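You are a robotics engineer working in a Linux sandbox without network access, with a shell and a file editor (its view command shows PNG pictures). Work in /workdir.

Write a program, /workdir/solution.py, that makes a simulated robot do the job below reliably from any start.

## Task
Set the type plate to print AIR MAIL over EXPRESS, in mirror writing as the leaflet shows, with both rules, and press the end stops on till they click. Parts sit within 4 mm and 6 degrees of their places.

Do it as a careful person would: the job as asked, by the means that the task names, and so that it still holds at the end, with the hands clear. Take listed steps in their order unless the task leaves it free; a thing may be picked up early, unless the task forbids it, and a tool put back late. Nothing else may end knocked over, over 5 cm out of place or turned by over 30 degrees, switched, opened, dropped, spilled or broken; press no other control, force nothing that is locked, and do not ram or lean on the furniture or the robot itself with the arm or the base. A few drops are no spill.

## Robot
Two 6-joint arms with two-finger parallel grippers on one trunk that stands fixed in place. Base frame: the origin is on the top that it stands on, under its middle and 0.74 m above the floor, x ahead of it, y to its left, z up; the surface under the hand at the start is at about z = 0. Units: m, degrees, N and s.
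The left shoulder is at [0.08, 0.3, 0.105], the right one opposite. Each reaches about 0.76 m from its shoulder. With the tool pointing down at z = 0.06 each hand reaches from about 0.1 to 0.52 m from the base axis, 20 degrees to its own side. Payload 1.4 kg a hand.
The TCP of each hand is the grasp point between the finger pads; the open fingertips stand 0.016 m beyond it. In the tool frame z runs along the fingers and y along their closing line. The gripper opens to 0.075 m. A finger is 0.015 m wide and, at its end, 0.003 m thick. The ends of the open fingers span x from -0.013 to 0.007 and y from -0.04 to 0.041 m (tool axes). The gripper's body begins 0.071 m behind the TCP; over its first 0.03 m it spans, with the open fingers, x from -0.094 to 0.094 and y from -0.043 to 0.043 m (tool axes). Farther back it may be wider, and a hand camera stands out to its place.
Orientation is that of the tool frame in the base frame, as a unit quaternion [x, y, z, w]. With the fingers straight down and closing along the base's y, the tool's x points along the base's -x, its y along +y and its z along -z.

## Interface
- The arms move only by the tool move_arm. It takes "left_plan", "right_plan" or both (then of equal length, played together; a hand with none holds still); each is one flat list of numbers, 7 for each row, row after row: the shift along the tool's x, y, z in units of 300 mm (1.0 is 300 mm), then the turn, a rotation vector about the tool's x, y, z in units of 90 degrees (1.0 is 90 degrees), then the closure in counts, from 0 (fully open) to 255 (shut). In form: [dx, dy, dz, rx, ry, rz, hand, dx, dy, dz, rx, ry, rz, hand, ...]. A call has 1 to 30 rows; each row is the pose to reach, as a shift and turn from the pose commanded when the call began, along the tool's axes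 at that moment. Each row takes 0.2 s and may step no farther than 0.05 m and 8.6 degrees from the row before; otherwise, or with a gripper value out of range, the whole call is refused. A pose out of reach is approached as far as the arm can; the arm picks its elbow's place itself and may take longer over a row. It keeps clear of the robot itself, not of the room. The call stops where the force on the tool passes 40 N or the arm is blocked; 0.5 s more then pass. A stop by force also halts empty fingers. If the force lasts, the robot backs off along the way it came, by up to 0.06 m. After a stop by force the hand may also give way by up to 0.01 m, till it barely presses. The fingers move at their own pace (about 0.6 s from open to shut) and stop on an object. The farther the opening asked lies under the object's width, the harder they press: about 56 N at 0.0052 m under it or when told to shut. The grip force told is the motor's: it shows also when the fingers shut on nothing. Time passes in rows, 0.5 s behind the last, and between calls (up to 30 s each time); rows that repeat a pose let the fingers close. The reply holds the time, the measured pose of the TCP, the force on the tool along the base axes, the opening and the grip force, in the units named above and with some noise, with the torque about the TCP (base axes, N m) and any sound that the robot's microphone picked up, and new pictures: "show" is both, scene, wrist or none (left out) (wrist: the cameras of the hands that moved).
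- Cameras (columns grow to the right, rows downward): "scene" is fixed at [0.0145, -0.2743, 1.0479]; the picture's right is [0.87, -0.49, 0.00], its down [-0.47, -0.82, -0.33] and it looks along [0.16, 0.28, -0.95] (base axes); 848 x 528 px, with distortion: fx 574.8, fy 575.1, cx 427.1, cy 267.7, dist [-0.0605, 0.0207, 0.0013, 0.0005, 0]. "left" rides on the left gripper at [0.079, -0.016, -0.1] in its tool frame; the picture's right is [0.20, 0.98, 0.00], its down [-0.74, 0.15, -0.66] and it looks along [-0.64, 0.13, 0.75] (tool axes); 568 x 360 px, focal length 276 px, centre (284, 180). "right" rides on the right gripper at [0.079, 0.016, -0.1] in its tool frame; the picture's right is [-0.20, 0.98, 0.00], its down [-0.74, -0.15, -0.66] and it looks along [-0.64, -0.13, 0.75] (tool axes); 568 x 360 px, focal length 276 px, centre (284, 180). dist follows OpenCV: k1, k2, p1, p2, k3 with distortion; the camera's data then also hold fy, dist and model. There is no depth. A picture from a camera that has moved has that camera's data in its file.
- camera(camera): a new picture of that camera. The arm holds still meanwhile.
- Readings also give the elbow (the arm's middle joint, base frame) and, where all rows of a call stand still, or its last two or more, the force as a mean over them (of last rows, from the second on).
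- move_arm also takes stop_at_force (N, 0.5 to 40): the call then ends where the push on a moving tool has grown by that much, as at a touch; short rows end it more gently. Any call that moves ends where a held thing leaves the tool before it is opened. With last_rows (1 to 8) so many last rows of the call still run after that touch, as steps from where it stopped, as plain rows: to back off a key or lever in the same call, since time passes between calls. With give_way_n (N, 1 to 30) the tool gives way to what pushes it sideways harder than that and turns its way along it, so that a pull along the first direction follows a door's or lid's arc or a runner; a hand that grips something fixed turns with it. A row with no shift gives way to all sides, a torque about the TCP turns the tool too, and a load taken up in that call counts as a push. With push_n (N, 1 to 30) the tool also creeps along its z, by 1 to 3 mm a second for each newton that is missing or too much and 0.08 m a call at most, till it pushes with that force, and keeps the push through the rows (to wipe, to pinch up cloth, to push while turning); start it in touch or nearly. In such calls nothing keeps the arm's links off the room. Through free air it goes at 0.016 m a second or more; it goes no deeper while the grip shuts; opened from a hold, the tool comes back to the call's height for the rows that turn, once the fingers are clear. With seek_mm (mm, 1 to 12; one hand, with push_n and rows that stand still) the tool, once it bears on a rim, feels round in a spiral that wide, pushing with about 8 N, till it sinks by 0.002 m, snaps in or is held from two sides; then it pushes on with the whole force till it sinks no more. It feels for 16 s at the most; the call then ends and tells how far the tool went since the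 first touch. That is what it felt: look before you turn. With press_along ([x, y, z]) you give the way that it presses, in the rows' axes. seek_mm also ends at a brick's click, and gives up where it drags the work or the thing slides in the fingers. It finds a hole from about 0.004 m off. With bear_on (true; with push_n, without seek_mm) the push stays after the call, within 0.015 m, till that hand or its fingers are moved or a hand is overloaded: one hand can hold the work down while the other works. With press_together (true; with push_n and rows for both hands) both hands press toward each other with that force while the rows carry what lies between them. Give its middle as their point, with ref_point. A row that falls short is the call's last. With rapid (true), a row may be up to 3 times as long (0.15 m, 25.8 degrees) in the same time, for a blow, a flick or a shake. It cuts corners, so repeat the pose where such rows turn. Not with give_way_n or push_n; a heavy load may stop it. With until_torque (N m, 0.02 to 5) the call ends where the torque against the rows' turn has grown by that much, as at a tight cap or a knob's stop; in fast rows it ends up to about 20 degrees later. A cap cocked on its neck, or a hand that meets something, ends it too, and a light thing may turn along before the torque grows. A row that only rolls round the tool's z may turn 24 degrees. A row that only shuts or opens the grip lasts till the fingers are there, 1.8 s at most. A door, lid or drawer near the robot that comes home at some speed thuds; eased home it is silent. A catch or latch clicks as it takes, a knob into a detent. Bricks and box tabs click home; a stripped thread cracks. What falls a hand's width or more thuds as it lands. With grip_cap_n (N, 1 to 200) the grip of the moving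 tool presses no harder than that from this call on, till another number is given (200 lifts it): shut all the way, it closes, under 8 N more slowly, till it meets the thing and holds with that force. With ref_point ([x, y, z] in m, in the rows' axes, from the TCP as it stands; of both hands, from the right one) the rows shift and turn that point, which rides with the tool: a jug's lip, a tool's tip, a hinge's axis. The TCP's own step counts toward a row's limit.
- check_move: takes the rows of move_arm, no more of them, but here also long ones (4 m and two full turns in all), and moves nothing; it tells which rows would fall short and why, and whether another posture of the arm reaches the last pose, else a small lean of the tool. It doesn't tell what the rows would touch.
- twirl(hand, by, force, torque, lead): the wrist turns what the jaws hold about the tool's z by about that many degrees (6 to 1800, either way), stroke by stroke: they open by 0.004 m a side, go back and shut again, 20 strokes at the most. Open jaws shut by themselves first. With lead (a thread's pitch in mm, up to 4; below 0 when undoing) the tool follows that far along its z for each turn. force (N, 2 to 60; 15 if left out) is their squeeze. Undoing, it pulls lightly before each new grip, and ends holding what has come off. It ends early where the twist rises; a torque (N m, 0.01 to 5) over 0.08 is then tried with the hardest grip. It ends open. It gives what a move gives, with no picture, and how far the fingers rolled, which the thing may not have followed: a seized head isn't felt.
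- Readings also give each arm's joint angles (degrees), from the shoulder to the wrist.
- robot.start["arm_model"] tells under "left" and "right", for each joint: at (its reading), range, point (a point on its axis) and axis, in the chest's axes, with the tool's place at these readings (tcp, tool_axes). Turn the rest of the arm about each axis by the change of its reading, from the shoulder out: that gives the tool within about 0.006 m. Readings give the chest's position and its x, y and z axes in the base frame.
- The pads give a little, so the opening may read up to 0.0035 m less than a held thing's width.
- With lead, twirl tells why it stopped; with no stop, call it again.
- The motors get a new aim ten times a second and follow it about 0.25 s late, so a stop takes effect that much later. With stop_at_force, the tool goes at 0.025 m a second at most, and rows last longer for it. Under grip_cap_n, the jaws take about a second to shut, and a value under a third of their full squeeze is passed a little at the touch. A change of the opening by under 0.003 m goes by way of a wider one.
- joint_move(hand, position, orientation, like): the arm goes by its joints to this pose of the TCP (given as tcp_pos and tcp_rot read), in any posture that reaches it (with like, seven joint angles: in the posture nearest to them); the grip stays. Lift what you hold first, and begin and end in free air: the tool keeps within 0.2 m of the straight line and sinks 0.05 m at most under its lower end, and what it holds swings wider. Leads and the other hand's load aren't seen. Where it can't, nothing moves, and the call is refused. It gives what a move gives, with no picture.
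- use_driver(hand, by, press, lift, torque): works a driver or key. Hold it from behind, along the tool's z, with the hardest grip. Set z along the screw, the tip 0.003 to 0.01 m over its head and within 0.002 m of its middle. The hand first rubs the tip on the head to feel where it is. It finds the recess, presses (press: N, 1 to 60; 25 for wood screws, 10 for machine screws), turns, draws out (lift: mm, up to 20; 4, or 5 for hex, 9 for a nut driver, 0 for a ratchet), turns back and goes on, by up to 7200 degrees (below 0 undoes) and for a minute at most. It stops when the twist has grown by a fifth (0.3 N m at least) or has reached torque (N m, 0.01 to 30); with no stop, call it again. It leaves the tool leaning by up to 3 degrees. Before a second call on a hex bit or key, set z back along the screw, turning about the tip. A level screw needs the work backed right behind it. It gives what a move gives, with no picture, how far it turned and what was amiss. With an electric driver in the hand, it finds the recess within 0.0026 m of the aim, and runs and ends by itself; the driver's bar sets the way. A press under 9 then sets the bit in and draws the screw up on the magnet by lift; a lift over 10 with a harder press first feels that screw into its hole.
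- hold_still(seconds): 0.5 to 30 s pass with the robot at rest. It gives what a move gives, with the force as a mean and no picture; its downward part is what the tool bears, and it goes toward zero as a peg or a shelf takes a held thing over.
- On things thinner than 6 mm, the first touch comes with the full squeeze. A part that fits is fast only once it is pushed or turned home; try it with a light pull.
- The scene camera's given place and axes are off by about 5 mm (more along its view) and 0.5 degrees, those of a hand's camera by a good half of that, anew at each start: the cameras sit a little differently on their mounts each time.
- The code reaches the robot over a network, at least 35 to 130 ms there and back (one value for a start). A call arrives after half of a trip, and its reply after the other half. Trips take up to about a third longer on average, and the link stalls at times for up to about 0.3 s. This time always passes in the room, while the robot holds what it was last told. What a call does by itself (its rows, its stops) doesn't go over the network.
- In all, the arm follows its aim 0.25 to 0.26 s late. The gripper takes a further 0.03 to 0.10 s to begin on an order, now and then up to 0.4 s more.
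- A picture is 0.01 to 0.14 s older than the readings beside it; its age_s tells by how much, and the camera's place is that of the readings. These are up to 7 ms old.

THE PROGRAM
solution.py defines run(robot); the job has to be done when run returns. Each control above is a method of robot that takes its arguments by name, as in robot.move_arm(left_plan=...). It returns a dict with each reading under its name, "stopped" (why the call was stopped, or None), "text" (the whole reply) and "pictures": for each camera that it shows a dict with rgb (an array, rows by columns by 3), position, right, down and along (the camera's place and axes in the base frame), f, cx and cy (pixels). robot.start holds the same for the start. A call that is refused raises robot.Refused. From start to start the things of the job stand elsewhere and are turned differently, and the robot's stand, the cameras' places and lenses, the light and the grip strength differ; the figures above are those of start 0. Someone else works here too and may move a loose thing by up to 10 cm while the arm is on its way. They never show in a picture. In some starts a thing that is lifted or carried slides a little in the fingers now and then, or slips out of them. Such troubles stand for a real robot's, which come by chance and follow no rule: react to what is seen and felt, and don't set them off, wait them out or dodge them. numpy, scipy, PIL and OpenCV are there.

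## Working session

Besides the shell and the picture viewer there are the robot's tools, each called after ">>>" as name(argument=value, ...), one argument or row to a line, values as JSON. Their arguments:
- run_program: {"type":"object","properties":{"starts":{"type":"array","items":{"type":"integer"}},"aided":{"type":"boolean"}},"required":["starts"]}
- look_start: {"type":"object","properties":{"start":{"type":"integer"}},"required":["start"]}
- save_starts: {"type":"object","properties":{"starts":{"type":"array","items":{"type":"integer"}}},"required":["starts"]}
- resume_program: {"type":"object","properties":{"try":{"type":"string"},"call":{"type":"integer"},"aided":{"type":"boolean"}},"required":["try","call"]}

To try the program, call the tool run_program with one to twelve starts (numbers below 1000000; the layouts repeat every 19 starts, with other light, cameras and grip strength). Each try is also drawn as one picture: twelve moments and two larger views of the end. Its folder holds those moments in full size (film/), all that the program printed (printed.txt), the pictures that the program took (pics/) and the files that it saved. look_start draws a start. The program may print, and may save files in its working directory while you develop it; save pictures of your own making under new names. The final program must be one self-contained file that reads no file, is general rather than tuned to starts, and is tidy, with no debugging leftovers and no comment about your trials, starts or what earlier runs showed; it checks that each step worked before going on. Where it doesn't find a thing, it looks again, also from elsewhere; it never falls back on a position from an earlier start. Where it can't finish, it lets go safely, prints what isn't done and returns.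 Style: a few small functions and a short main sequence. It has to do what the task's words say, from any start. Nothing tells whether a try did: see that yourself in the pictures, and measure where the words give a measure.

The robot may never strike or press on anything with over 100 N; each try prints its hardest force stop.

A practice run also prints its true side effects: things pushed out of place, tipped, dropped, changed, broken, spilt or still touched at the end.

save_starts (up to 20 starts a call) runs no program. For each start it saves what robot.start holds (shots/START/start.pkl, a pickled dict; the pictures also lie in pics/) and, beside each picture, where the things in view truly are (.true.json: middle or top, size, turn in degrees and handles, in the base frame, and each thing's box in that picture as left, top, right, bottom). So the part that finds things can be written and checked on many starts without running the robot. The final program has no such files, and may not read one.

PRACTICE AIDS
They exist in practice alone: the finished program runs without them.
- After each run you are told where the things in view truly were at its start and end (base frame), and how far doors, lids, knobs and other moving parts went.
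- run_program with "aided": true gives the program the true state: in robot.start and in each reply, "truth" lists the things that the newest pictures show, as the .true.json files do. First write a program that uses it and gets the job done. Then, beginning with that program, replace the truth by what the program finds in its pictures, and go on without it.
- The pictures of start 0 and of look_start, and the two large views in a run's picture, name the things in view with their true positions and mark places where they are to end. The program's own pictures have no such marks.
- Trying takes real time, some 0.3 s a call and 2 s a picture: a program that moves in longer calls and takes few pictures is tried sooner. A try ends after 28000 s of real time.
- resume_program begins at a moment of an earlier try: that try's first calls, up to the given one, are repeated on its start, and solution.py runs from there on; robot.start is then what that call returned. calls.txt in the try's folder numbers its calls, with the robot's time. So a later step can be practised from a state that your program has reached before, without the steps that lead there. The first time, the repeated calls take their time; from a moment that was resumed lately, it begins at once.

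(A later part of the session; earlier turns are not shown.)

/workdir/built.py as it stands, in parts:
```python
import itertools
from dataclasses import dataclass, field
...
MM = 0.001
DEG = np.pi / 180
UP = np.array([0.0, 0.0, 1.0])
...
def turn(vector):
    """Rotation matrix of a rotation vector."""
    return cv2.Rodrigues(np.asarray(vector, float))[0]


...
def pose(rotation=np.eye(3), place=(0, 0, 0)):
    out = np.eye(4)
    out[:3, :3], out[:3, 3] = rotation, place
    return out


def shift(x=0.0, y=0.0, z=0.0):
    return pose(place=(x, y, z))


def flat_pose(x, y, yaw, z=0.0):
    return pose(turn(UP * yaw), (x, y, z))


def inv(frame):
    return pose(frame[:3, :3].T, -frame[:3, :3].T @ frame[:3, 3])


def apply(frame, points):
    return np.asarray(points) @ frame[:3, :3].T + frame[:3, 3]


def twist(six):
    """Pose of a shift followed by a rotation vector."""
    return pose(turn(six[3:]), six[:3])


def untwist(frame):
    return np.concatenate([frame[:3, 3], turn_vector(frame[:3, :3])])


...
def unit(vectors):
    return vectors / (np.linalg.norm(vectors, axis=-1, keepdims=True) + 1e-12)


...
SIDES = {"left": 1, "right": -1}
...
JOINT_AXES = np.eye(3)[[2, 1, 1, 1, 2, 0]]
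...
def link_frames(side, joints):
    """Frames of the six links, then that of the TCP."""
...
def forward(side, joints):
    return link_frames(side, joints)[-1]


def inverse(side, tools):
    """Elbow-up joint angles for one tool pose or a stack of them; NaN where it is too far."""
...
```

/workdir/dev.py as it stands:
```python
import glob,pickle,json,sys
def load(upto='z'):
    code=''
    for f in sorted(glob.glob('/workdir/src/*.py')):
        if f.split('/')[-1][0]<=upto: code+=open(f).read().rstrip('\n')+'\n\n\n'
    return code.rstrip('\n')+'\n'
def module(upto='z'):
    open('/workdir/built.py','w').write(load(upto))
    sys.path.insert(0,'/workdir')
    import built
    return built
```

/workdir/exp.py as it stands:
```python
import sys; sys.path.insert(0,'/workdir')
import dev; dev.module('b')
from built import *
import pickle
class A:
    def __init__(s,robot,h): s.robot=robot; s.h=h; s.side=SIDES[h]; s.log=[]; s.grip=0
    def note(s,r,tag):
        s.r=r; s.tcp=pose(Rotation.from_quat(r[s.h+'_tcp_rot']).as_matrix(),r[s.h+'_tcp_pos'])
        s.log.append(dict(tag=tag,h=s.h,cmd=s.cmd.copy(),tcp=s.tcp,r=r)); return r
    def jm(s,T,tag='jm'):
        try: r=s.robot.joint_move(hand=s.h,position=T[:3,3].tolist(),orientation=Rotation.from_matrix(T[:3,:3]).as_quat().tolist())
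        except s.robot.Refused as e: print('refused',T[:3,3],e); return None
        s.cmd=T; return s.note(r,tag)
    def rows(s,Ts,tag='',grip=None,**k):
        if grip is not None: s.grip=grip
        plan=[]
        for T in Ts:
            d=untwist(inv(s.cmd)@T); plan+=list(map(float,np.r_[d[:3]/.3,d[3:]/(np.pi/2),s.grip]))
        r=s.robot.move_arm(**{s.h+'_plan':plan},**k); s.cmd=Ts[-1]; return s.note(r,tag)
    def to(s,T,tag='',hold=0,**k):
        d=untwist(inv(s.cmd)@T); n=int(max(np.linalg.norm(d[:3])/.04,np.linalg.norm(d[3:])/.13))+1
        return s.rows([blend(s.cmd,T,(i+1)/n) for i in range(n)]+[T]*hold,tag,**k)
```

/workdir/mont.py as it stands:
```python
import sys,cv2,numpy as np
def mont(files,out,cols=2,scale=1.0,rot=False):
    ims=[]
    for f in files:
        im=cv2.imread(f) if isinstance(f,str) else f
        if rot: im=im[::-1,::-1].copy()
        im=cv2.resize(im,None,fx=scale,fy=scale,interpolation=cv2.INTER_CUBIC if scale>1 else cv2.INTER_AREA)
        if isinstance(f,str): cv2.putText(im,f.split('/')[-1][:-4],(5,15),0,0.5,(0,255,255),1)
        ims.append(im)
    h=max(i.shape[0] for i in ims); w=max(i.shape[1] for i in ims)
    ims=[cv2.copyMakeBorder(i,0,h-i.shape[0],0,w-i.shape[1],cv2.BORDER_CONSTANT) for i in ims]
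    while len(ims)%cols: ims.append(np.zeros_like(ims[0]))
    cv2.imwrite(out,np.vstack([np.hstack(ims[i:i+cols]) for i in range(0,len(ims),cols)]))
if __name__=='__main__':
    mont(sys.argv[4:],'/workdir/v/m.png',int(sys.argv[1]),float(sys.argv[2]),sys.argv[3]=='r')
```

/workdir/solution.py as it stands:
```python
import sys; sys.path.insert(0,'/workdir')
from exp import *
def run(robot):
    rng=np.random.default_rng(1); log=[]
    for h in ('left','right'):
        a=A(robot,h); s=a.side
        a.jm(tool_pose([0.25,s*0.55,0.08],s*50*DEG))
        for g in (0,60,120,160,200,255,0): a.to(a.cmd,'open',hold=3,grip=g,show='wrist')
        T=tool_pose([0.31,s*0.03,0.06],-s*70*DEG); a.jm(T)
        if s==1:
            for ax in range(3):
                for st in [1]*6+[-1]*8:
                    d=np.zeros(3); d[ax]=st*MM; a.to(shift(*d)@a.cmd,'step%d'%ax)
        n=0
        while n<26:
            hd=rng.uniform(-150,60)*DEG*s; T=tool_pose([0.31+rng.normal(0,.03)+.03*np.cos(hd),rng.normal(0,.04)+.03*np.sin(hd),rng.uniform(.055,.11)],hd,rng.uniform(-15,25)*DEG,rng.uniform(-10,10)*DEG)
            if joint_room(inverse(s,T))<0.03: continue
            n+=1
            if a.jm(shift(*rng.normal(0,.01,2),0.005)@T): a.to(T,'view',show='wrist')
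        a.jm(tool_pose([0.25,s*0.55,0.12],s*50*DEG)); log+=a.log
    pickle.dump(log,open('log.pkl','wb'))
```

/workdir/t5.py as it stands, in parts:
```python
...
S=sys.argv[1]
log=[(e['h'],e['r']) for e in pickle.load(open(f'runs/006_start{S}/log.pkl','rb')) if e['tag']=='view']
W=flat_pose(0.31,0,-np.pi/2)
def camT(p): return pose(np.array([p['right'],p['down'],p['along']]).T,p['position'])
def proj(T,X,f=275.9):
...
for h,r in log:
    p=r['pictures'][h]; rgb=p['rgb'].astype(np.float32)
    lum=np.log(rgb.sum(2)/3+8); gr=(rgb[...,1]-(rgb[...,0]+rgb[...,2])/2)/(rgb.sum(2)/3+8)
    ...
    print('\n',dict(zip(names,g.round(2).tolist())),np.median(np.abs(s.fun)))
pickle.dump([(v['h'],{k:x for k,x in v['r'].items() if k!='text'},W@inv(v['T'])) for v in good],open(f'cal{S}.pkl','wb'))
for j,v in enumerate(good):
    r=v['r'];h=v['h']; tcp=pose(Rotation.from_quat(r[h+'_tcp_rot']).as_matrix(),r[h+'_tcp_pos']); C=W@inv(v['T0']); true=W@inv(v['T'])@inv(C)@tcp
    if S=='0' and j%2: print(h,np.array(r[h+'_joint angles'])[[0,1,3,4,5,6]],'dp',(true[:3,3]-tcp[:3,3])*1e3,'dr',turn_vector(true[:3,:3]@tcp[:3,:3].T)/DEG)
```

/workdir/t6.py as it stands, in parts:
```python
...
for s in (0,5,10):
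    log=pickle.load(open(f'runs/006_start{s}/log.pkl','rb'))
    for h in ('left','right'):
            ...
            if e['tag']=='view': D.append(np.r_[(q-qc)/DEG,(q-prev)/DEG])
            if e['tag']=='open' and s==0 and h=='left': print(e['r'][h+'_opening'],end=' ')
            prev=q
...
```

```bash
cd /workdir; cat > t7.py <<'EOF'
import dev; dev.module('b')
from built import *
import pickle
from scipy.optimize import least_squares
np.set_printoptions(precision=2,suppress=True,linewidth=190)
def camT(p):
    R=np.array([p['right'],p['down'],p['along']]).T; u,_,vt=np.linalg.svd(R); return pose(u@vt,p['position'])
MASS=[(1,1.0,(0,0,.13)),(2,.8,(.12,0,.05)),(3,.4,(.05,0,.02)),(4,.35,(.02,0,0)),(5,.6,(.08,0,-.01))]
def torques(fr):
    tau=np.zeros(6)
    for l,m,c in MASS:
        p=apply(fr[l],c)
        for j in range(l+1): tau[j]+=np.cross(p-fr[j][:3,3],[0,0,-9.8*m])@(fr[j][:3,:3]@JOINT_AXES[j])
    return tau
for S in (0,5,10):
  cal=pickle.load(open(f'cal{S}.pkl','rb')); log=pickle.load(open(f'runs/006_start{S}/log.pkl','rb'))
  for h in ('left','right'):
    sd=SIDES[h]; D=[]
    M=[inv(e['tcp'])@camT(e['r']['pictures'][h]) for e in log if e['h']==h and e['tag']=='view']
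    mt=np.mean([untwist(inv(M[0])@m) for m in M],0); mount=M[0]@twist(mt)
    if S==0:
        with np.printoptions(precision=5): print(mount[:3].ravel(),np.std([untwist(inv(M[0])@m) for m in M],0))
    for hh,r,C in cal:
        if hh!=h: continue
        i=[k for k,e in enumerate(log) if e['r']['time_s']==r['time_s']][0]
        q=inverse(sd,camT(r['pictures'][h])@inv(mount)); dq=q-inverse(sd,log[i-1]['tcp'])
        D.append((q,C,torques(link_frames(sd,q)),np.tanh(dq/DEG/.3)))
    for name,use in [('off+mount',[1,1,0,0,0]),('+sag',[1,1,1,0,0]),('+base',[1,1,1,1,0]),('+lash',[1,1,1,1,1])]:
        sig=np.r_[[2*DEG]*6,[3*MM]*3,[.3*DEG]*3,np.array([0,.3,.3,.5,.5,.5])*DEG,[2*MM]*3,[.3*DEG]*3,[.3*DEG]*6]*np.repeat(use,6)
        def f(z):
            x=z*sig; out=[]
            for q,C,tau,dr in D:
                T=twist(x[18:24])@forward(sd,q+x[:6]+x[12:18]*tau+x[24:30]*dr)
                e=untwist(inv(T)@C@inv(pose(place=x[6:9])@mount@pose(turn(x[9:12]))))
                out.append(e/np.r_[[.3*MM]*3,[.15*DEG]*3])
            return np.r_[np.concatenate(out),z]
        s=least_squares(f,np.zeros(30),loss='soft_l1',max_nfev=10); x=s.x*sig
        print(S,h,name,'res',np.sqrt((s.fun[:-30].reshape(-1,6)**2).mean(0))*[.3,.3,.3,.15,.15,.15])
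        if name=='+lash': print('    off',x[:6]/DEG,'mount',x[6:9]/MM,x[9:12]/DEG,'sag',x[12:18]/DEG,'\n    base',x[18:21]/MM,x[21:24]/DEG,'lash',x[24:]/DEG)
print(np.mean([d[2] for d in D],0),np.std([d[2] for d in D],0))
EOF
OMP_NUM_THREADS=1 python3 t7.py
```

```text
[ 0.20197 -0.73893 -0.6428   0.07852  0.97939  0.15302  0.13182 -0.01671  0.00096 -0.65618  0.7546  -0.10058] [0.00033 0.00044 0.00038 0.00117 0.00086 0.00104]
0 left off+mount res [0.71 0.91 0.85 0.26 0.27 0.25]
0 left +sag res [0.71 0.83 0.86 0.26 0.28 0.26]
0 left +base res [0.7  0.81 0.8  0.26 0.28 0.23]
0 left +lash res [0.57 0.53 0.78 0.26 0.29 0.24]
    off [ 0.43 -0.04  0.29 -0.73  0.09 -0.73] mount [ 2.03  0.2  -2.77] [0.16 0.11 0.06] sag [ 0.    0.05  0.14  0.34  0.09 -0.  ] 
    base [ 0.49 -0.1  -0.12] [ 0.09 -0.11 -0.05] lash [-0.14 -0.    0.03 -0.02 -0.02 -0.04]
[-0.20411 -0.73852 -0.6426   0.07865  0.97895 -0.15411 -0.13384  0.01626 -0.00018 -0.65639  0.75442 -0.09964] [0.00021 0.0002  0.00018 0.00118 0.00086 0.00124]
0 right off+mount res [1.94 1.34 1.63 0.31 0.24 0.19]
0 right +sag res [1.9  1.48 0.8  0.38 0.29 0.18]
0 right +base res [0.8  0.81 0.47 0.34 0.14 0.13]
0 right +lash res [0.71 0.74 0.6  0.3  0.17 0.12]
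    off [ 0.72 -0.41  0.9  -3.35  0.35  1.6 ] mount [ 1.97 -1.32 -2.83] [ 0.1  -0.11 -0.  ] sag [0.   0.02 0.07 0.3  0.25 0.  ] 
    base [-5.09 -1.05 -1.28] [-0.08 -0.5  -0.61] lash [-0.11 -0.06 -0.03 -0.03 -0.08 -0.05]
5 left off+mount res [8.87 7.14 7.37 0.55 1.28 0.41]
5 left +sag res [8.96 7.16 7.09 0.57 1.19 0.41]
5 left +base res [9.63 7.12 5.82 0.6  1.07 0.41]
5 left +lash res [8.65 7.42 6.18 0.6  1.14 0.39]
    off [ 0.16 -6.28  4.26 -6.7  -1.81 -0.3 ] mount [ 5.71 -4.02 -3.09] [-0.05 -0.02  0.09] sag [0.   0.2  0.42 0.51 0.1  0.  ] 
    base [-2.42  3.31 -1.56] [-0.42 -0.17  0.36] lash [-0.28  0.26  0.05 -0.06 -0.06 -0.12]
5 right off+mount res [7.24 5.07 3.28 0.46 0.42 0.19]
5 right +sag res [6.65 4.84 2.22 0.46 0.41 0.16]
5 right +base res [6.95 4.95 2.58 0.38 0.33 0.15]
5 right +lash res [6.89 4.9  2.46 0.37 0.33 0.13]
    off [ 1.79 -2.64  1.2  -4.09 -0.82  4.7 ] mount [-0.72  1.82 -0.61] [-0.27 -0.13 -0.02] sag [0.   0.25 0.12 0.22 0.07 0.  ] 
    base [-3.59 -1.23 -1.06] [ 0.05 -0.34 -0.41] lash [-0.05  0.03  0.03  0.05  0.   -0.05]
10 left off+mount res [0.83 1.17 0.68 0.38 0.2  0.27]
10 left +sag res [0.83 1.09 0.67 0.38 0.18 0.27]
10 left +base res [0.45 0.91 0.55 0.26 0.19 0.22]
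10 left +lash res [0.43 0.59 0.35 0.29 0.17 0.2 ]
    off [ 0.31 -0.8   1.02  0.56 -0.66 -0.18] mount [-1.64 -2.19 -1.81] [-0.02  0.34  0.41] sag [-0.    0.11 -0.    0.62  0.73 -0.02] 
    base [ 7.57  0.37 -5.53] [ 0.25 -0.61 -0.14] lash [-0.17 -0.1  -0.05  0.03 -0.15 -0.02]
10 right off+mount res [3.63 2.39 2.7  0.26 1.04 0.16]
10 right +sag res [3.63 2.46 2.71 0.26 1.11 0.18]
10 right +base res [3.81 2.32 2.61 0.26 1.06 0.18]
10 right +lash res [3.37 2.33 2.72 0.27 1.12 0.13]
    off [-1.34  1.7  -0.8   2.66 -0.01 -0.56] mount [ 3.52  1.08 -1.37] [ 0.21 -0.01 -0.04] sag [-0.    0.   -0.05  0.04  0.01 -0.  ] 
    base [1.18 0.71 0.49] [-0.12  0.04  0.13] lash [-0.18  0.03  0.06 -0.07 -0.01 -0.03]
[0.   7.64 4.53 0.21 0.01 0.  ] [0.   0.97 0.18 0.18 0.07 0.01]
```

```bash
cd /workdir
python3 - <<'EOF'
import pickle,cv2,numpy as np
from mont import mont
log=pickle.load(open('runs/006_start0/log.pkl','rb'))
E=[e for e in log if e['tag']=='open' and e['h']=='left']
out=[]
for i in (0,3,5):
    im=cv2.resize(E[i]['r']['pictures']['left']['rgb'][100:,30:510,::-1],None,fx=1.6,fy=1.6,interpolation=cv2.INTER_CUBIC)
    im=np.clip((im/255.)**.6*255,0,255).astype(np.uint8)
    out.append(im)
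E=[e for e in log if e['tag']=='open' and e['h']=='right']
im=cv2.resize(E[3]['r']['pictures']['right']['rgb'][100:,58:538,::-1],None,fx=1.6,fy=1.6,interpolation=cv2.INTER_CUBIC)
out.append(np.clip((im/255.)**.6*255,0,255).astype(np.uint8))
mont(out,'v/m.png',2,1)
EOF
```

```text
(no output)
```

View /workdir/v/m.png

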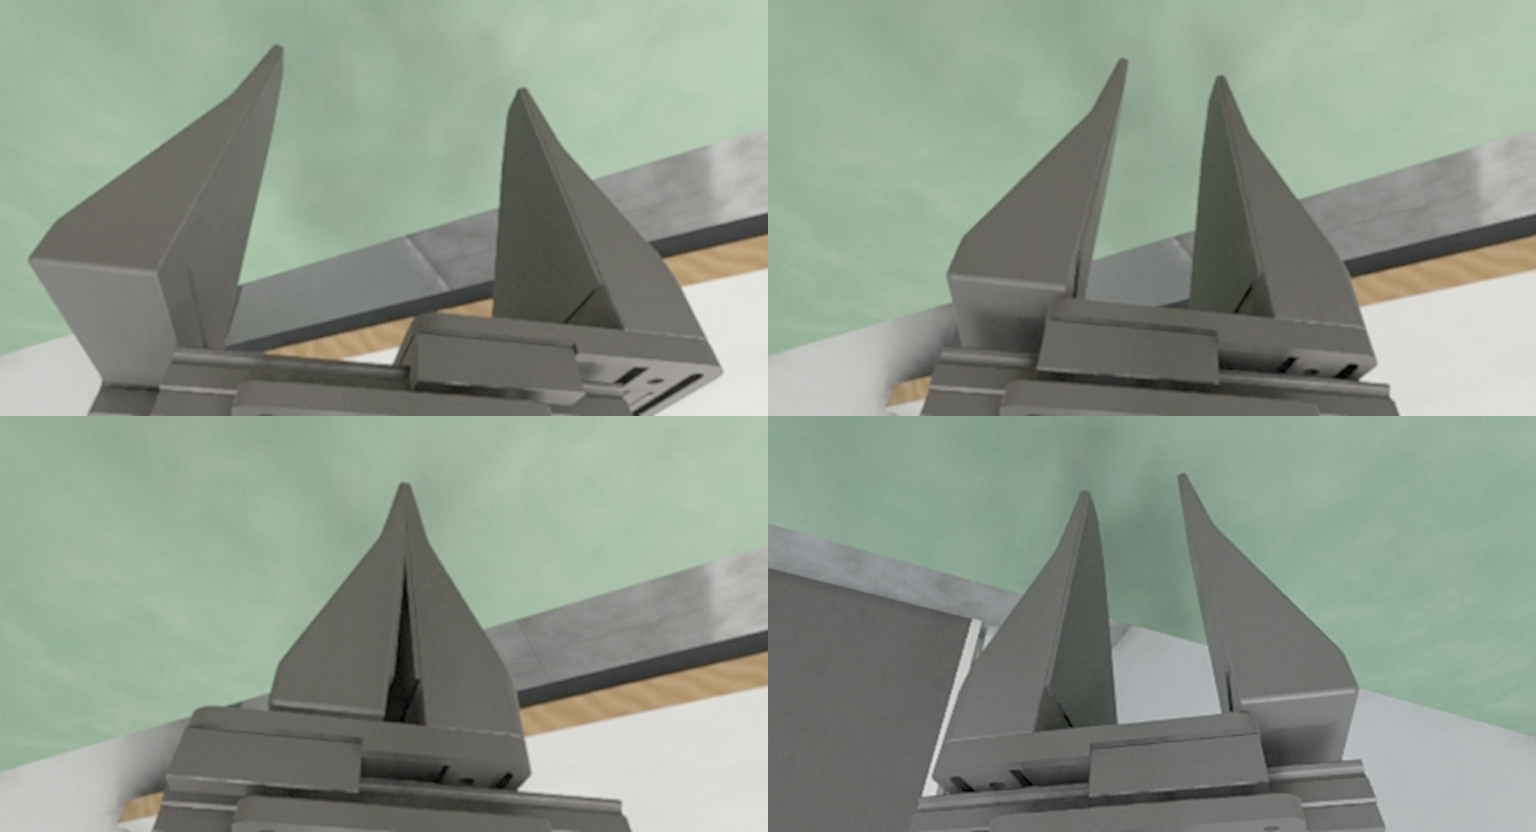

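```bash
cd /workdir; cat > t8.py <<'EOF'
import dev; dev.module('b')
from built import *
from scipy.optimize import least_squares
np.set_printoptions(precision=2,suppress=True,linewidth=190)
R=np.array([[0.20197,-0.73893,-0.6428],[0.97939,0.15302,0.13182],[0.00096,-0.65618,0.7546]]); t=np.array([.0786,-.0164,-.1001])
def pr(X,dt): c=(X-t-dt)@R; return c[:2]/c[2]*275.9+[283.5,179.5]
O=[.075,.028,0]
obs={'tip':[(279,45),(355,58),(402,67),(522,88),(452,75),(407,67)],'knee':[(233,96),(325,111),(383,124),(560,148),(481,135),(429,126)],
'shoulder':[(57,220),(194,239),(280,248),(671,268),(570,252),(509,245)],'base':[(29,259),(180,274),(272,283),None,None,None],'inner':[(157,272),(304,288),(385,297),None,None,None],
'back1':[(283,68),None,None,(508,112),(440,100),None],'notch':[(189,270),(311,262),None,(598,288),(493,275),(419,265)]}
def f(x):
    out=[]
    for k,(n,o) in enumerate(obs.items()):
        for i,p in enumerate(o):
            if p is None: continue
            X=x[3+3*k:6+3*k]*MM; s=-1 if i<3 else 1
            out+=list(pr(np.array([X[0],s*(O[i%3]/2+X[1]),X[2]]),x[:3]*MM)-((np.array(p)+.5)/1.6-.5+[30,100]))
    return np.r_[out,x[0]*10,x[2]*10]
s=least_squares(f,np.zeros(3+3*len(obs)),loss='soft_l1'); print(s.x[:3],dict(zip(obs,s.x[3:].reshape(-1,3))),np.abs(s.fun).mean())
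for name,p,sg,o in [('backB',(494,315),1,.075),('backB',(500,200),1,.075),('backB',(508,112),1,.075),('backB',(422,305),1,.028),('backA',(238,290),-1,.075),('backA',(283,68),-1,.075),('frontB',(622,328),1,.075),('frontB',(560,180),1,.075)]:
    u=(np.array(p)+.5)/1.6-.5+[30,100]; d=R@np.r_[(u-[283.5,179.5])/275.9,1]; c=t+s.x[:3]*MM; print(name,(c+d*(sg*o/2-c[1])/d[1])/MM)
EOF
python3 t8.py
```

```text
[0.   1.69 0.  ] {'tip': array([ 4.65,  0.93, 15.12]), 'knee': array([  5.33,   6.21, -12.52]), 'shoulder': array([  0.56,  24.19, -49.3 ]), 'base': array([  6.48,  23.24, -61.08]), 'inner': array([  7.15,   3.65, -61.62]), 'back1': array([-4.03, -0.79, 13.41]), 'notch': array([  3.9 ,   3.31, -53.42])} 2.003220893982449
backB [-43.35  37.5  -36.74]
backB [-24.34  37.5   -7.74]
backB [-5.73 37.5  14.95]
backB [-38.27  14.   -38.59]
backA [-44.   -37.5  -36.71]
backA [ -6.01 -37.5   18.86]
frontB [ 11.15  37.5  -65.05]
frontB [  8.54  37.5  -28.26]
```

```bash
cd /workdir; cat > src/c_view.py <<'EOF'
# ---------------------------------------------------------------- pictures and edge fitting

BRIGHT = np.array([1, 1, 1]) / 3
WARM = np.array([1, -0.5, -0.5])
RED = np.array([1, -1.0, 0])
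NOT_GREEN = np.array([1, -2.0, 1])


def camera_pose(picture):
    axes = np.array([picture["right"], picture["down"], picture["along"]]).T
    return pose(Rotation.from_matrix(axes).as_matrix(), picture["position"])


def sample(image, pixels):
    """Image values at fractional pixels; zero outside the image."""
    grid = np.clip(pixels, -99, 9999).astype(np.float32).reshape(len(pixels), -1, 2)
    return cv2.remap(image, grid, None, cv2.INTER_LINEAR).reshape(pixels.shape[:-1] + image.shape[2:])


class View:
    """A picture, the pose of its camera and a mask of the pixels that show the scene."""

    def __init__(self, picture, camera):
        self.rgb = cv2.GaussianBlur(picture["rgb"].astype(np.float32), (0, 0), 0.6)
        self.camera = camera
        self.focal = np.array([picture["f"], picture.get("fy", picture["f"])])
        self.centre = np.array([picture["cx"], picture["cy"]]) - 0.5
        self.lens = np.array(picture.get("dist", np.zeros(5)), float)
        self.clear = np.ones(self.rgb.shape[:2], np.float32)

    def project(self, points):
        local = apply(inv(self.camera), points)
        depth = np.maximum(local[..., 2], 0.005)
        x, y = local[..., 0] / depth, local[..., 1] / depth
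        if self.lens.any():
            k1, k2, p1, p2, k3 = self.lens
            square = np.minimum(x * x + y * y, 2.0)
            gain = 1 + square * (k1 + square * (k2 + square * k3))
            x, y = (x * gain + 2 * p1 * x * y + p2 * (square + 2 * x * x),
                    y * gain + 2 * p2 * x * y + p1 * (square + 2 * y * y))
        return np.stack([x, y], -1) * self.focal + self.centre

    def on_level(self, pixels, height):
        """Points where the rays of these pixels meet a level plane."""
        flat = (np.reshape(pixels, (-1, 2)) - self.centre) / self.focal
        if self.lens.any():
            flat = cv2.undistortPoints(flat[:, None], np.eye(3), self.lens)[:, 0]
        rays = np.column_stack([flat, np.ones(len(flat))]) @ self.camera[:3, :3].T
        return self.camera[:3, 3] + rays * ((height - self.camera[2, 3]) / np.minimum(rays[:, 2:], -1e-3))

    def pixel_size(self, point):
        return np.linalg.norm(point - self.camera[:3, 3]) / self.focal[0]

    def outline(self, points):
        """Mask of the convex hull of these points."""
        hull = cv2.convexHull(np.round(np.clip(self.project(points), -3000, 3000) * 8).astype(np.int32))
        return cv2.fillConvexPoly(np.zeros(self.clear.shape, np.uint8), hull, 1, shift=3)

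    def without(self, bodies, margin=2):
        """The same view with these convex bodies masked out."""
        hidden = np.zeros(self.clear.shape, np.uint8)
        for body in bodies:
            hidden |= self.outline(body)
        other = copy.copy(self)
        other.clear = self.clear * (1 - cv2.dilate(hidden, np.ones((2 * margin + 1,) * 2, np.uint8)))
        return other


def edge(start, end, outward, contrast, step=4 * MM):
    """Rows of [middle, half span, outward, contrast]; the colour contrast falls toward outward."""
    start, end = np.asarray(start, float), np.asarray(end, float)
    count = max(1, round(np.linalg.norm(end - start) / step))
    middles = start + (np.arange(count)[:, None] + 0.5) / count * (end - start)
    rest = np.concatenate([(end - start) / count * 0.4, outward, contrast])
    return np.hstack([middles, np.tile(rest, (count, 1))])


def find_edges(view, frame, edges, reach):
    """For each visible edge piece: its row, the image normal, the pixel found and whether one was found."""
    points = apply(frame, edges[:, :3])
    middle = view.project(points)
    span = view.project(points + edges[:, 3:6] @ frame[:3, :3].T) - middle
    outward = view.project(points + edges[:, 6:9] @ frame[:3, :3].T * MM) - middle
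    normal = unit(span[:, ::-1] * [1, -1])
    normal *= np.sign((normal * outward).sum(1))[:, None]
    offsets = np.arange(-reach - 1, reach + 1.01, 0.5)
    grid = (middle[:, None, None] + offsets[:, None, None] * normal[:, None, None]
            + np.linspace(-1, 1, 5)[:, None] * span[:, None, None])
    clear = sample(view.clear, grid).min(2) > 0.99
    colours = sample(view.rgb, grid).mean(2)
    profile = (colours * edges[:, None, 9:12]).sum(2) / (colours.mean((1, 2))[:, None] + 15)
    fall = (profile[:, :-2] - profile[:, 2:]) * (clear[:, :-2] & clear[:, 2:])
    offsets = offsets[1:-1]
    best = np.argmax((fall * np.exp(-0.5 * (offsets / reach) ** 2))[:, 1:-1], 1) + 1
    before, peak, after = (fall[np.arange(len(edges)), best + k] for k in (-1, 0, 1))
    offset = offsets[best] + 0.25 * np.clip((after - before) / (2 * peak - before - after + 1e-9), -2, 2)
    found = (peak > 0.045) & (peak >= 0.9 * np.maximum(before, after)) & (before != 0) & (after != 0)
    seen = clear[:, np.abs(np.arange(clear.shape[1]) - clear.shape[1] // 2) <= 3].all(1)
    return edges[seen], normal[seen], (middle + offset[:, None] * normal)[seen], found[seen]


@dataclass
class Fit:
    frame: np.ndarray
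    information: np.ndarray
    hits: int
    share: float

    def spread(self):
        """Standard deviations of the pose that the picture alone supports."""
        return np.sqrt(np.diag(np.linalg.inv(self.information + np.eye(6))))


def fit_edges(view, model, guess, leeway, reaches=(6, 4, 2.5, 2), start=None):
    """Move a model from its guessed pose, held back by the leeway, till its edges lie on those in the picture."""
    frame, prior = guess if start is None else start, np.diag(1 / np.asarray(leeway) ** 2)
    for reach in reaches:
        edges, normal, target, found = find_edges(view, frame, model(apply(inv(frame), view.camera[:3, 3])), reach)
        if found.sum() < 6:
            return Fit(frame, np.zeros((6, 6)), 0, 0.0)
        points, normal, target = edges[found, :3], normal[found], target[found]
        for _ in range(3):
            world = apply(frame, points)
            pixels = view.project(world)
            miss = ((pixels - target) * normal).sum(1)
            moved = view.project(world + 1e-5 * frame[:3, :3].T[:, None])
            slope = ((moved - pixels) * normal).sum(2).T / 1e-5
            jacobian = np.hstack([slope, np.cross(points, slope)])
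            weight = 1 / (1 + (miss / (0.25 * reach)) ** 2) / max(0.6, 0.25 * reach) ** 2
            information = jacobian.T @ (jacobian * weight[:, None])
            pull = jacobian.T @ (weight * miss) + prior @ untwist(inv(guess) @ frame)
            frame = frame @ twist(-np.linalg.solve(information + prior, pull))
    hits = int((np.abs(miss) < 0.9).sum())
    return Fit(frame, information, hits, hits / len(edges))
EOF
sed -i 's/^import itertools/import copy\nimport itertools/' src/a_geom.py
cat > t9.py <<'EOF'
import dev; dev.module('c')
from built import *
import pickle,glob
from scipy.optimize import least_squares
from mont import mont
np.set_printoptions(precision=2,suppress=True,linewidth=190)
def mount(sd):
    R=np.array([[0.2030,-0.7387,-0.6427],[0.9792,0.1536,0.1328],[0.0006,-0.6563,0.7545]]); T=pose(Rotation.from_matrix(R).as_matrix(),[.0786,-.0164,-.1001])
    return T if sd==1 else np.diag([1,-1,1,1.])@T@np.diag([-1,1,1,1.])
V=[]
for f in glob.glob('shots/*/start.pkl'):
    d=pickle.load(open(f,'rb'))
    for h in SIDES: V.append((f.split('/')[1]+h,SIDES[h],.075,View(d['pictures'][h],mount(SIDES[h]))))
for s in (0,5,10):
    for e in pickle.load(open(f'runs/006_start{s}/log.pkl','rb')):
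        h=e['h']
        if e['tag']=='open': V.append((str(s)+h,SIDES[h],.075*(1-[g for g in (0,60,120,160,200,255) if abs(.075*(1-g/255)-e['r'][h+'_opening'])<.003][0]/255),View(e['r']['pictures'][h],mount(SIDES[h]))))
keys=sorted({v[0] for v in V})
# tip outer, knee, shoulder, tip inner front, back1, back2
G=np.array([[5,2,15],[5.3,6.2,-12.5],[.6,24,-49],[5,0,15],[-5,0,14],[-43,0,-37],[-4,0,16]],float)
def model(G,sd,o):
    E=[]
    for f in (-1,1):
        P=G*MM*[1,f*sd,1]+[0,f*sd*o/2,0]; out=np.array([0,f*sd,0.])
        def ed(a,b,n,k,lo=.08,hi=.92):
            for t in np.linspace(lo,hi,k): E.append(np.r_[P[a]+t*(P[b]-P[a]),(P[b]-P[a])/k*.35,n,-BRIGHT])
        ed(0,1,out,6); ed(1,2,out,7,hi=.85)
        ed(4,5,-out+[-.3,0,.2],9,hi=.75)
        if f<0 and o<.05 or o<.012: 
            for e in E[-9:]: e[9:]=0
        ed(0,3,[0,0,1],1,.5,.5)
    return np.array(E)
off={k:np.zeros(6) for k in keys}; sig=np.array([.003]*3+[.005]*3)
for rnd in range(4):
    for k,sd,o,v in V:
        if o>.07:
            ft=fit_edges(v,lambda c:model(G,sd,o),np.eye(4),sig,(14,10,6,4,2.5)); v.ft=ft
            if ft.hits>=getattr(off[k],'hits',0) : off[k]=untwist(ft.frame)
    M=[]
    for k,sd,o,v in V:
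        E=model(G,sd,o); E2=np.hstack([E,np.arange(len(E))[:,None]])
        e,n,t,fo=find_edges(v,twist(off[k]),E2,5 if rnd<2 else 3); M.append((e[fo,12].astype(int),n[fo],t[fo]))
    free=[k for k in keys if sum(v[0]==k for v in V)>1]
    def f(x):
        g=x[:G.size].reshape(-1,3); out=[(g-G).ravel()*.1]; of=dict(off)
        for i,k in enumerate(free): of[k]=x[G.size+6*i:G.size+6*i+6]*sig; out.append(of[k]/sig)
        C={}
        for (k,sd,o,v),(i,n,t) in zip(V,M):
            if (sd,o) not in C: C[sd,o]=model(g,sd,o)
            out.append(((v.project(apply(twist(of[k]),C[sd,o][i,:3]))-t)*n).sum(1))
        return np.concatenate(out)
    s=least_squares(f,np.r_[G.ravel(),np.concatenate([off[k]/sig for k in free])],loss='cauchy',f_scale=.7,max_nfev=5); G=s.x[:G.size].reshape(-1,3)
    O=np.array([off[k]*[1,1 if 'left' in k else -1,1,1,1,1] for k in keys]); mean=np.median(O,0)
    print(G.tolist().__repr__()[:0],G.ravel(),np.median(np.abs(s.fun)),'mean',mean/sig*[3,3,3,.29,.29,.29],'sd',O.std(0)/sig*[3,3,3,.29,.29,.29])
    G+=mean[:3]/MM*[1,0,1]
print([v.ft.hits for k,sd,o,v in V if o>.07])
out=[]
for k,sd,o,v in [V[3],V[66],V[69],V[71]]:
    im=cv2.resize(v.rgb[100:,100:470,::-1].astype(np.uint8),None,fx=2,fy=2)
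    for p in v.project(apply(twist(off[k]),model(G,sd,o)[:,:3])): cv2.circle(im,tuple(np.round((p-[100,100])*2+.5).astype(int).tolist()),1,(0,0,255),-1)
    out.append(im[:400])
mont(out,'v/m.png',2,1)
EOF
time OMP_NUM_THREADS=1 python3 t9.py
```

```text
 [  4.66   1.85  14.02   5.29   7.4  -17.54   6.1   20.58 -51.26   3.41  -0.    14.03  -4.16  -0.36  13.35 -45.45   1.04 -35.18  -4.    -0.    16.  ] 0.2716974876776823 mean [ 1.78  0.38  4.68  0.   -0.15 -0.02] sd [2.54 1.63 2.4  0.09 0.06 0.07]
 [  6.22   2.25  17.7    7.07   7.34 -12.8    7.73  20.77 -46.51   3.96   0.82  17.76  -2.4   -0.36  18.06 -43.83   1.11 -30.36  -2.22  -0.    20.68] 0.17702567782016976 mean [ 0.06  0.38  0.26  0.03  0.02 -0.02] sd [2.54 1.64 2.45 0.14 0.1  0.07]
 [  6.7    2.39  15.9    7.     7.35 -12.19   7.63  22.09 -48.98   3.65  -1.12  16.47  -4.09  -0.33  16.05 -44.8    1.29 -30.16  -2.16  -0.    20.95] 0.1587924515877011 mean [ 0.04  0.42 -0.16  0.02  0.02 -0.  ] sd [2.54 1.63 2.46 0.14 0.1  0.07]
 [  6.71   2.59  14.92   6.96   7.37 -12.27   7.53  23.76 -52.78   3.39  -3.22  16.25  -5.66  -0.33  14.01 -45.5    1.48 -30.99  -2.12  -0.    20.78] 0.13290687859143646 mean [-0.04  0.43  0.21  0.01  0.05 -0.01] sd [2.55 1.63 2.5  0.13 0.11 0.08]
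[46, 46, 46, 45, 36, 46, 46, 45, 45, 45, 46, 46, 46, 46, 34, 46, 46, 46, 46, 45, 46, 46, 46, 45, 46, 45, 45, 46, 46, 46, 46, 43, 46, 46, 46, 46, 46, 45, 44, 45, 46, 46, 46, 46, 46, 45, 46, 45, 46, 44, 44, 46, 46, 43, 46, 46, 37, 46, 46, 46, 39, 46, 45, 46, 46, 45, 45, 45, 42, 42, 44, 44, 42, 42, 46, 46, 44, 44]
real	0m17.615s
user	0m16.252s
sys	0m0.630s
```

View /workdir/v/m.png

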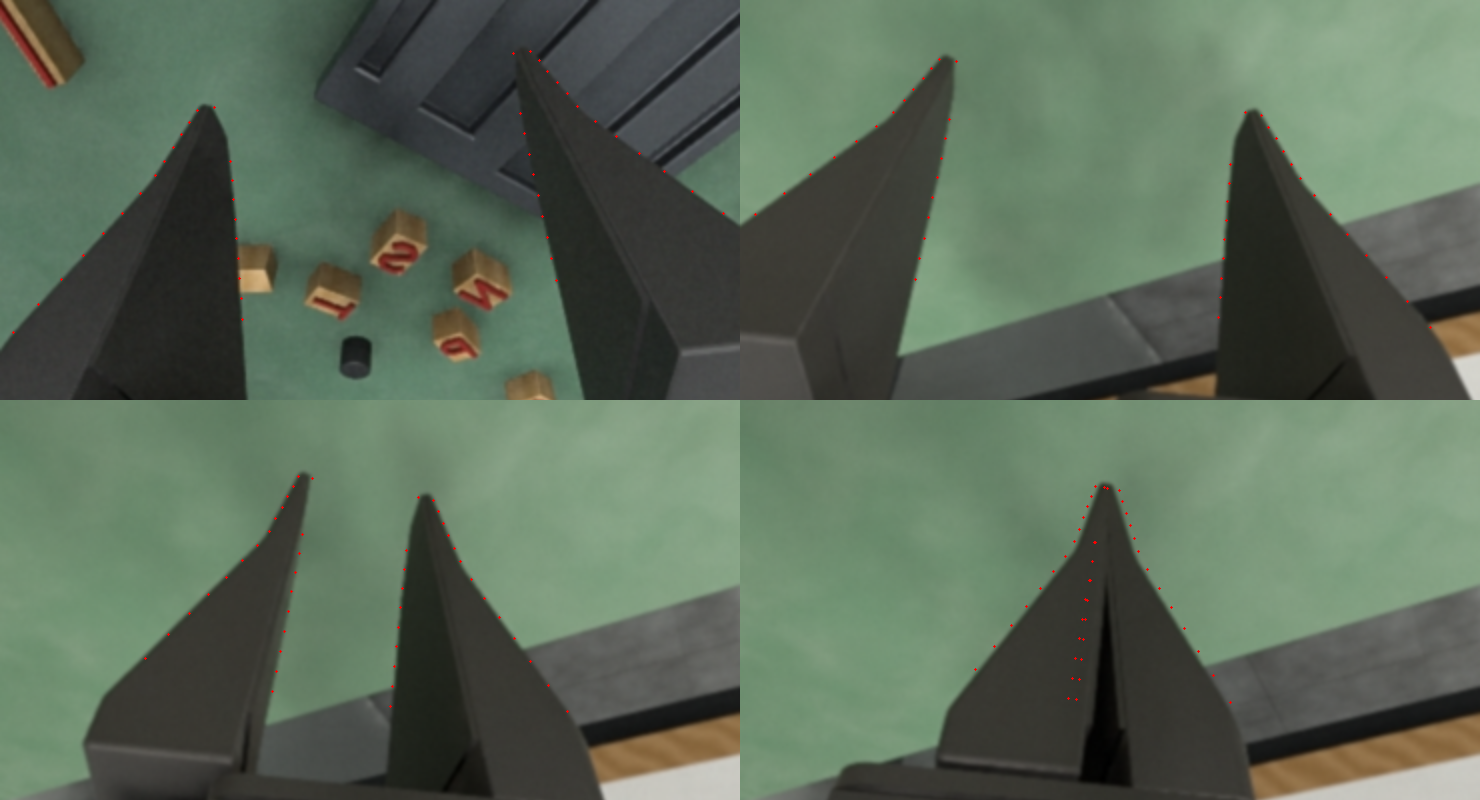

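```bash
cd /workdir; cat > t10.py <<'EOF'
import dev; dev.module('c')
from built import *
import pickle,glob,json
from mont import mont
def box_edges(half,top,eye):
    hx,hy=half; E=[]
    N=np.array([[1,0,0],[0,1,0],[-1,0,0],[0,-1,0.]]); C=np.array([[hx,-hy,0],[hx,hy,0],[-hx,hy,0],[-hx,-hy,0]])
    fac=[(eye-C[i])@N[i]>0 for i in range(4)]
    for i in range(4):
        a,b=C[i],C[(i+1)%4]; d=unit(b-a)*1.5*MM
        E.append(edge(a+d+UP*top,b-d+UP*top,N[i],BRIGHT if fac[i] else WARM))
        if fac[i]: E.append(edge(a+d,b-d,N[i]-UP,WARM))
        if fac[i]!=fac[(i+1)%4]: E.append(edge(b+UP*.002,b+UP*(top-.002),N[i]+N[(i+1)%4],WARM))
    return np.vstack(E)
u,v=np.meshgrid(np.arange(-14,14.01,.1),np.arange(16,-16.01,-.1)); G=np.stack([u,v,u*0+23],-1)*MM
acc={}
def fingers(sd,o):
    P=np.array([[7,2.6,16],[7,-.5,16],[-6,-.5,16],[7,7.4,-12],[-45,1,-31],[8,25,-55],[8,0,-62],[-70,0,-62],[-70,25,-62]])*MM
    return [P*[1,f,1]+[0,f*o/2,0] for f in (-1,1)]
items=[]
for S in (0,5,10):
    T=json.load(open(f'shots/{S}/pics/000_scene.true.json'))['things'][1:]
    if S==0: T+=[dict(name='letter n type',centre=[.355,-.177,0],yaw=None),dict(name='letter t type',centre=[.29,-.225,0],yaw=None)][:0]
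    for h,r,C in pickle.load(open(f'cal{S}.pkl','rb')): items.append((h,r,C,T))
for f in glob.glob('shots/*/start.pkl'):
    d=pickle.load(open(f,'rb'))
    for h in SIDES: items.append((h,d,camera_pose(d['pictures'][h]),json.load(open(f[:-9]+f'pics/000_{h}.true.json'))['things'][1:]))
rng=np.random.default_rng(0)
for h,r,C,T in items:
    vw=View(r['pictures'][h],C); tcp=pose(Rotation.from_quat(r[h+'_tcp_rot']).as_matrix(),r[h+'_tcp_pos']); tcp=C@inv(camera_pose(r['pictures'][h]))@tcp
    vw=vw.without([apply(tcp,b) for b in fingers(0,.075)],8); vw.clear[290:]=0
    raw=r['pictures'][h]['rgb'].astype(np.float32)
    for t in T:
        if not t['name'].startswith('letter'): continue
        F=flat_pose(*t['centre'][:2],t['yaw']*DEG)
        if np.linalg.norm(F[:3,3]-C[:3,3])>.26 or sample(vw.clear,vw.project(apply(F,G[::40,::40]))).min()<1: continue
        ft=max((fit_edges(vw,lambda e:box_edges((.01,.014),.02,e),F,[.02,.02,.004,.04,.04,.1],(8,5,3,2),start=F@shift(*rng.normal(0,.005,2)*(k>0))) for k in range(6)),key=lambda f:f.hits)
        if ft.share>.7 and ft.hits>22:
            acc.setdefault(t['name'][7],[]).append((sample(raw,vw.project(apply(ft.frame,G))),vw.pixel_size(F[:3,3])))
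out=[];gl={}
for k,L in sorted(acc.items()):
    red=[np.clip((i[...,0]-i[...,1])/np.percentile(i[...,0]-i[...,1],95),0,1.1) for i,_ in L]; m=np.median(red,0); gl[k]=m
    im=cv2.cvtColor((m*230).astype(np.uint8),cv2.COLOR_GRAY2BGR)
    for x in range(-10,11,5): im[:,140+x*10]=im[:,140+x*10]//2+np.uint8([0,100,0]); im[160+x*10]=im[160+x*10]//2+np.uint8([0,100,0])
    cv2.putText(im,f'{k} {len(L)}',(5,15),0,.5,(0,255,255)); out.append(im)
pickle.dump(gl,open('glyphs.pkl','wb'))
mont(out,'v/m.png',5,1)
EOF
time OMP_NUM_THREADS=1 python3 t10.py
```

```text
real	0m4.028s
user	0m3.545s
sys	0m0.375s
```

View /workdir/v/m.png

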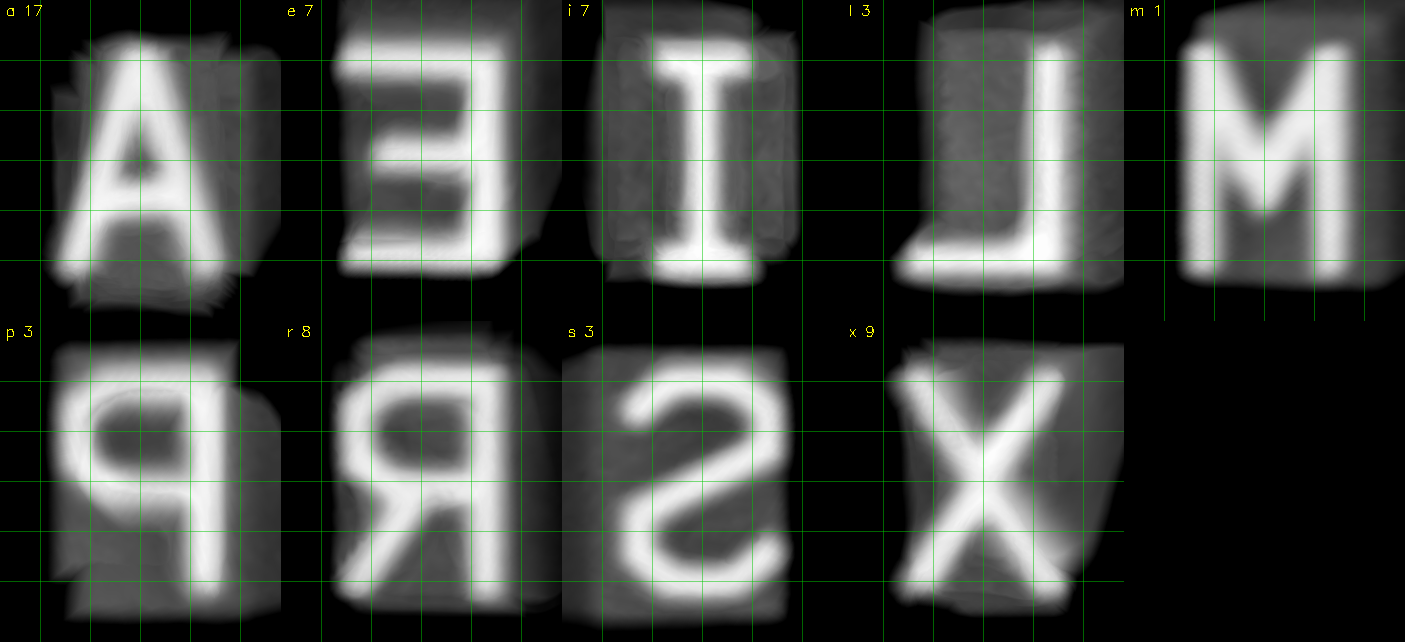

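```bash
cd /workdir; cat > t11.py <<'EOF'
import pickle,numpy as np,cv2
from scipy.optimize import least_squares
np.set_printoptions(precision=1,suppress=True,linewidth=190)
gl=pickle.load(open('glyphs.pkl','rb'))
S={'a':[[(-6.5,-10),(0,10),(6.5,-10)],[(-4,-3.5),(4,-3.5)]],'e':[[(-6.5,10),(6.5,10),(6.5,-10),(-6.5,-10)],[(6.5,0),(-3.25,0)]],
'i':[[(0,10),(0,-10)],[(-3.25,10),(3.25,10)],[(-3.25,-10),(3.25,-10)]],'l':[[(6.5,10),(6.5,-10),(-6.5,-10)]],'m':[[(-6.5,-10),(-6.5,10),(0,-3),(6.5,10),(6.5,-10)]],
'p':[[(6.5,-10),(6.5,10),(-3.25,10),(-6.5,7),(-6.5,2),(-3.25,-1),(6.5,-1)]],'r':[[(6.5,-10),(6.5,10),(-3.25,10),(-6.5,7),(-6.5,2),(-3.25,-1),(6.5,-1)],[(0,-1),(-6.5,-10)]],
's':[[(-6.5,7),(-3.25,10),(3.25,10),(6.5,7),(6.5,3),(-6.5,-3),(-6.5,-7),(-3.25,-10),(3.25,-10),(6.5,-7)]],'x':[[(-6.5,-10),(6.5,10)],[(6.5,-10),(-6.5,10)]]}
u,v=np.meshgrid(np.arange(-14,14.01,.1)[::3],np.arange(16,-16.01,-.1)[::3]); P=np.stack([u,v],-1)
for k,st in S.items():
    V=np.array(sum(st,[]),float); obs=gl[k][::3,::3]
    def f(x):
        W=x[5:].reshape(-1,2); i=0; D=np.full(u.shape,99.)
        for s in st:
            for j in range(len(s)-1):
                a,b=W[i+j],W[i+j+1]; L=np.linalg.norm(b-a); d=(b-a)/L; Q=P-(a+b)/2
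                D=np.minimum(D,np.maximum(np.abs(Q@d)-L/2-x[1],np.abs(Q@[-d[1],d[0]])-x[0]))
            i+=len(s)
        m=cv2.GaussianBlur(np.clip(.5-D/.3,0,1),(0,0),x[2]/.3)
        return np.r_[((x[3]+x[4]*m-obs)*(D<2)).ravel(),(W-V).ravel()*.3]
    s=least_squares(f,np.r_[1.7,1.4,.6,.25,.75,V.ravel()],loss='soft_l1',f_scale=.1,diff_step=None,max_nfev=15)
    print(k,s.x[:3].round(2).tolist(),s.x[5:])
EOF
OMP_NUM_THREADS=1 python3 t11.py
```

```text
a [1.94, -1.42, 1.15] [ -6.7 -12.7   0.   12.5   7.2 -13.1  -4.7  -4.4   4.4  -3.7]
e [1.79, 1.66, 1.32] [-6.2 10.1  6.4 10.1  6.6 -9.  -4.9 -8.9  6.5  0.8 -3.7  0.5]
i [1.67, 1.59, 0.94] [  0.   10.1   0.1 -10.   -3.4   9.9   3.4   9.9  -3.1  -9.7   3.   -9.9]
l [1.86, 2.1, 1.4] [ 6.6 10.1  6.5 -9.4 -4.9 -9.9]
m [1.79, 0.43, 1.05] [ -5.9 -10.5  -5.6  11.2  -0.1  -4.1   6.6  11.4   6.5 -11.3]
p [1.88, 0.77, 1.11] [  6.4 -10.7   6.6   9.8  -4.    9.5  -6.2   6.9  -5.9   1.9  -3.1  -1.    6.5  -0.9]
r [1.86, 1.05, 1.13] [  6.4 -10.8   6.4  10.1  -3.   10.   -6.1   7.3  -6.1   2.   -3.8  -0.2   6.5  -0.9   0.3  -0.1  -6.3 -10. ]
s [1.66, 0.83, 1.01] [ -7.2   6.5  -3.3  10.    3.9  10.    6.3   7.    6.1   2.9  -6.5  -3.2  -6.5  -7.3  -3.3 -10.1   3.5 -10.    6.8  -6.6]
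x [1.96, 0.94, 1.24] [ -5.8  -9.3   6.8  10.6   6.8 -10.3  -6.3  10.4]
```

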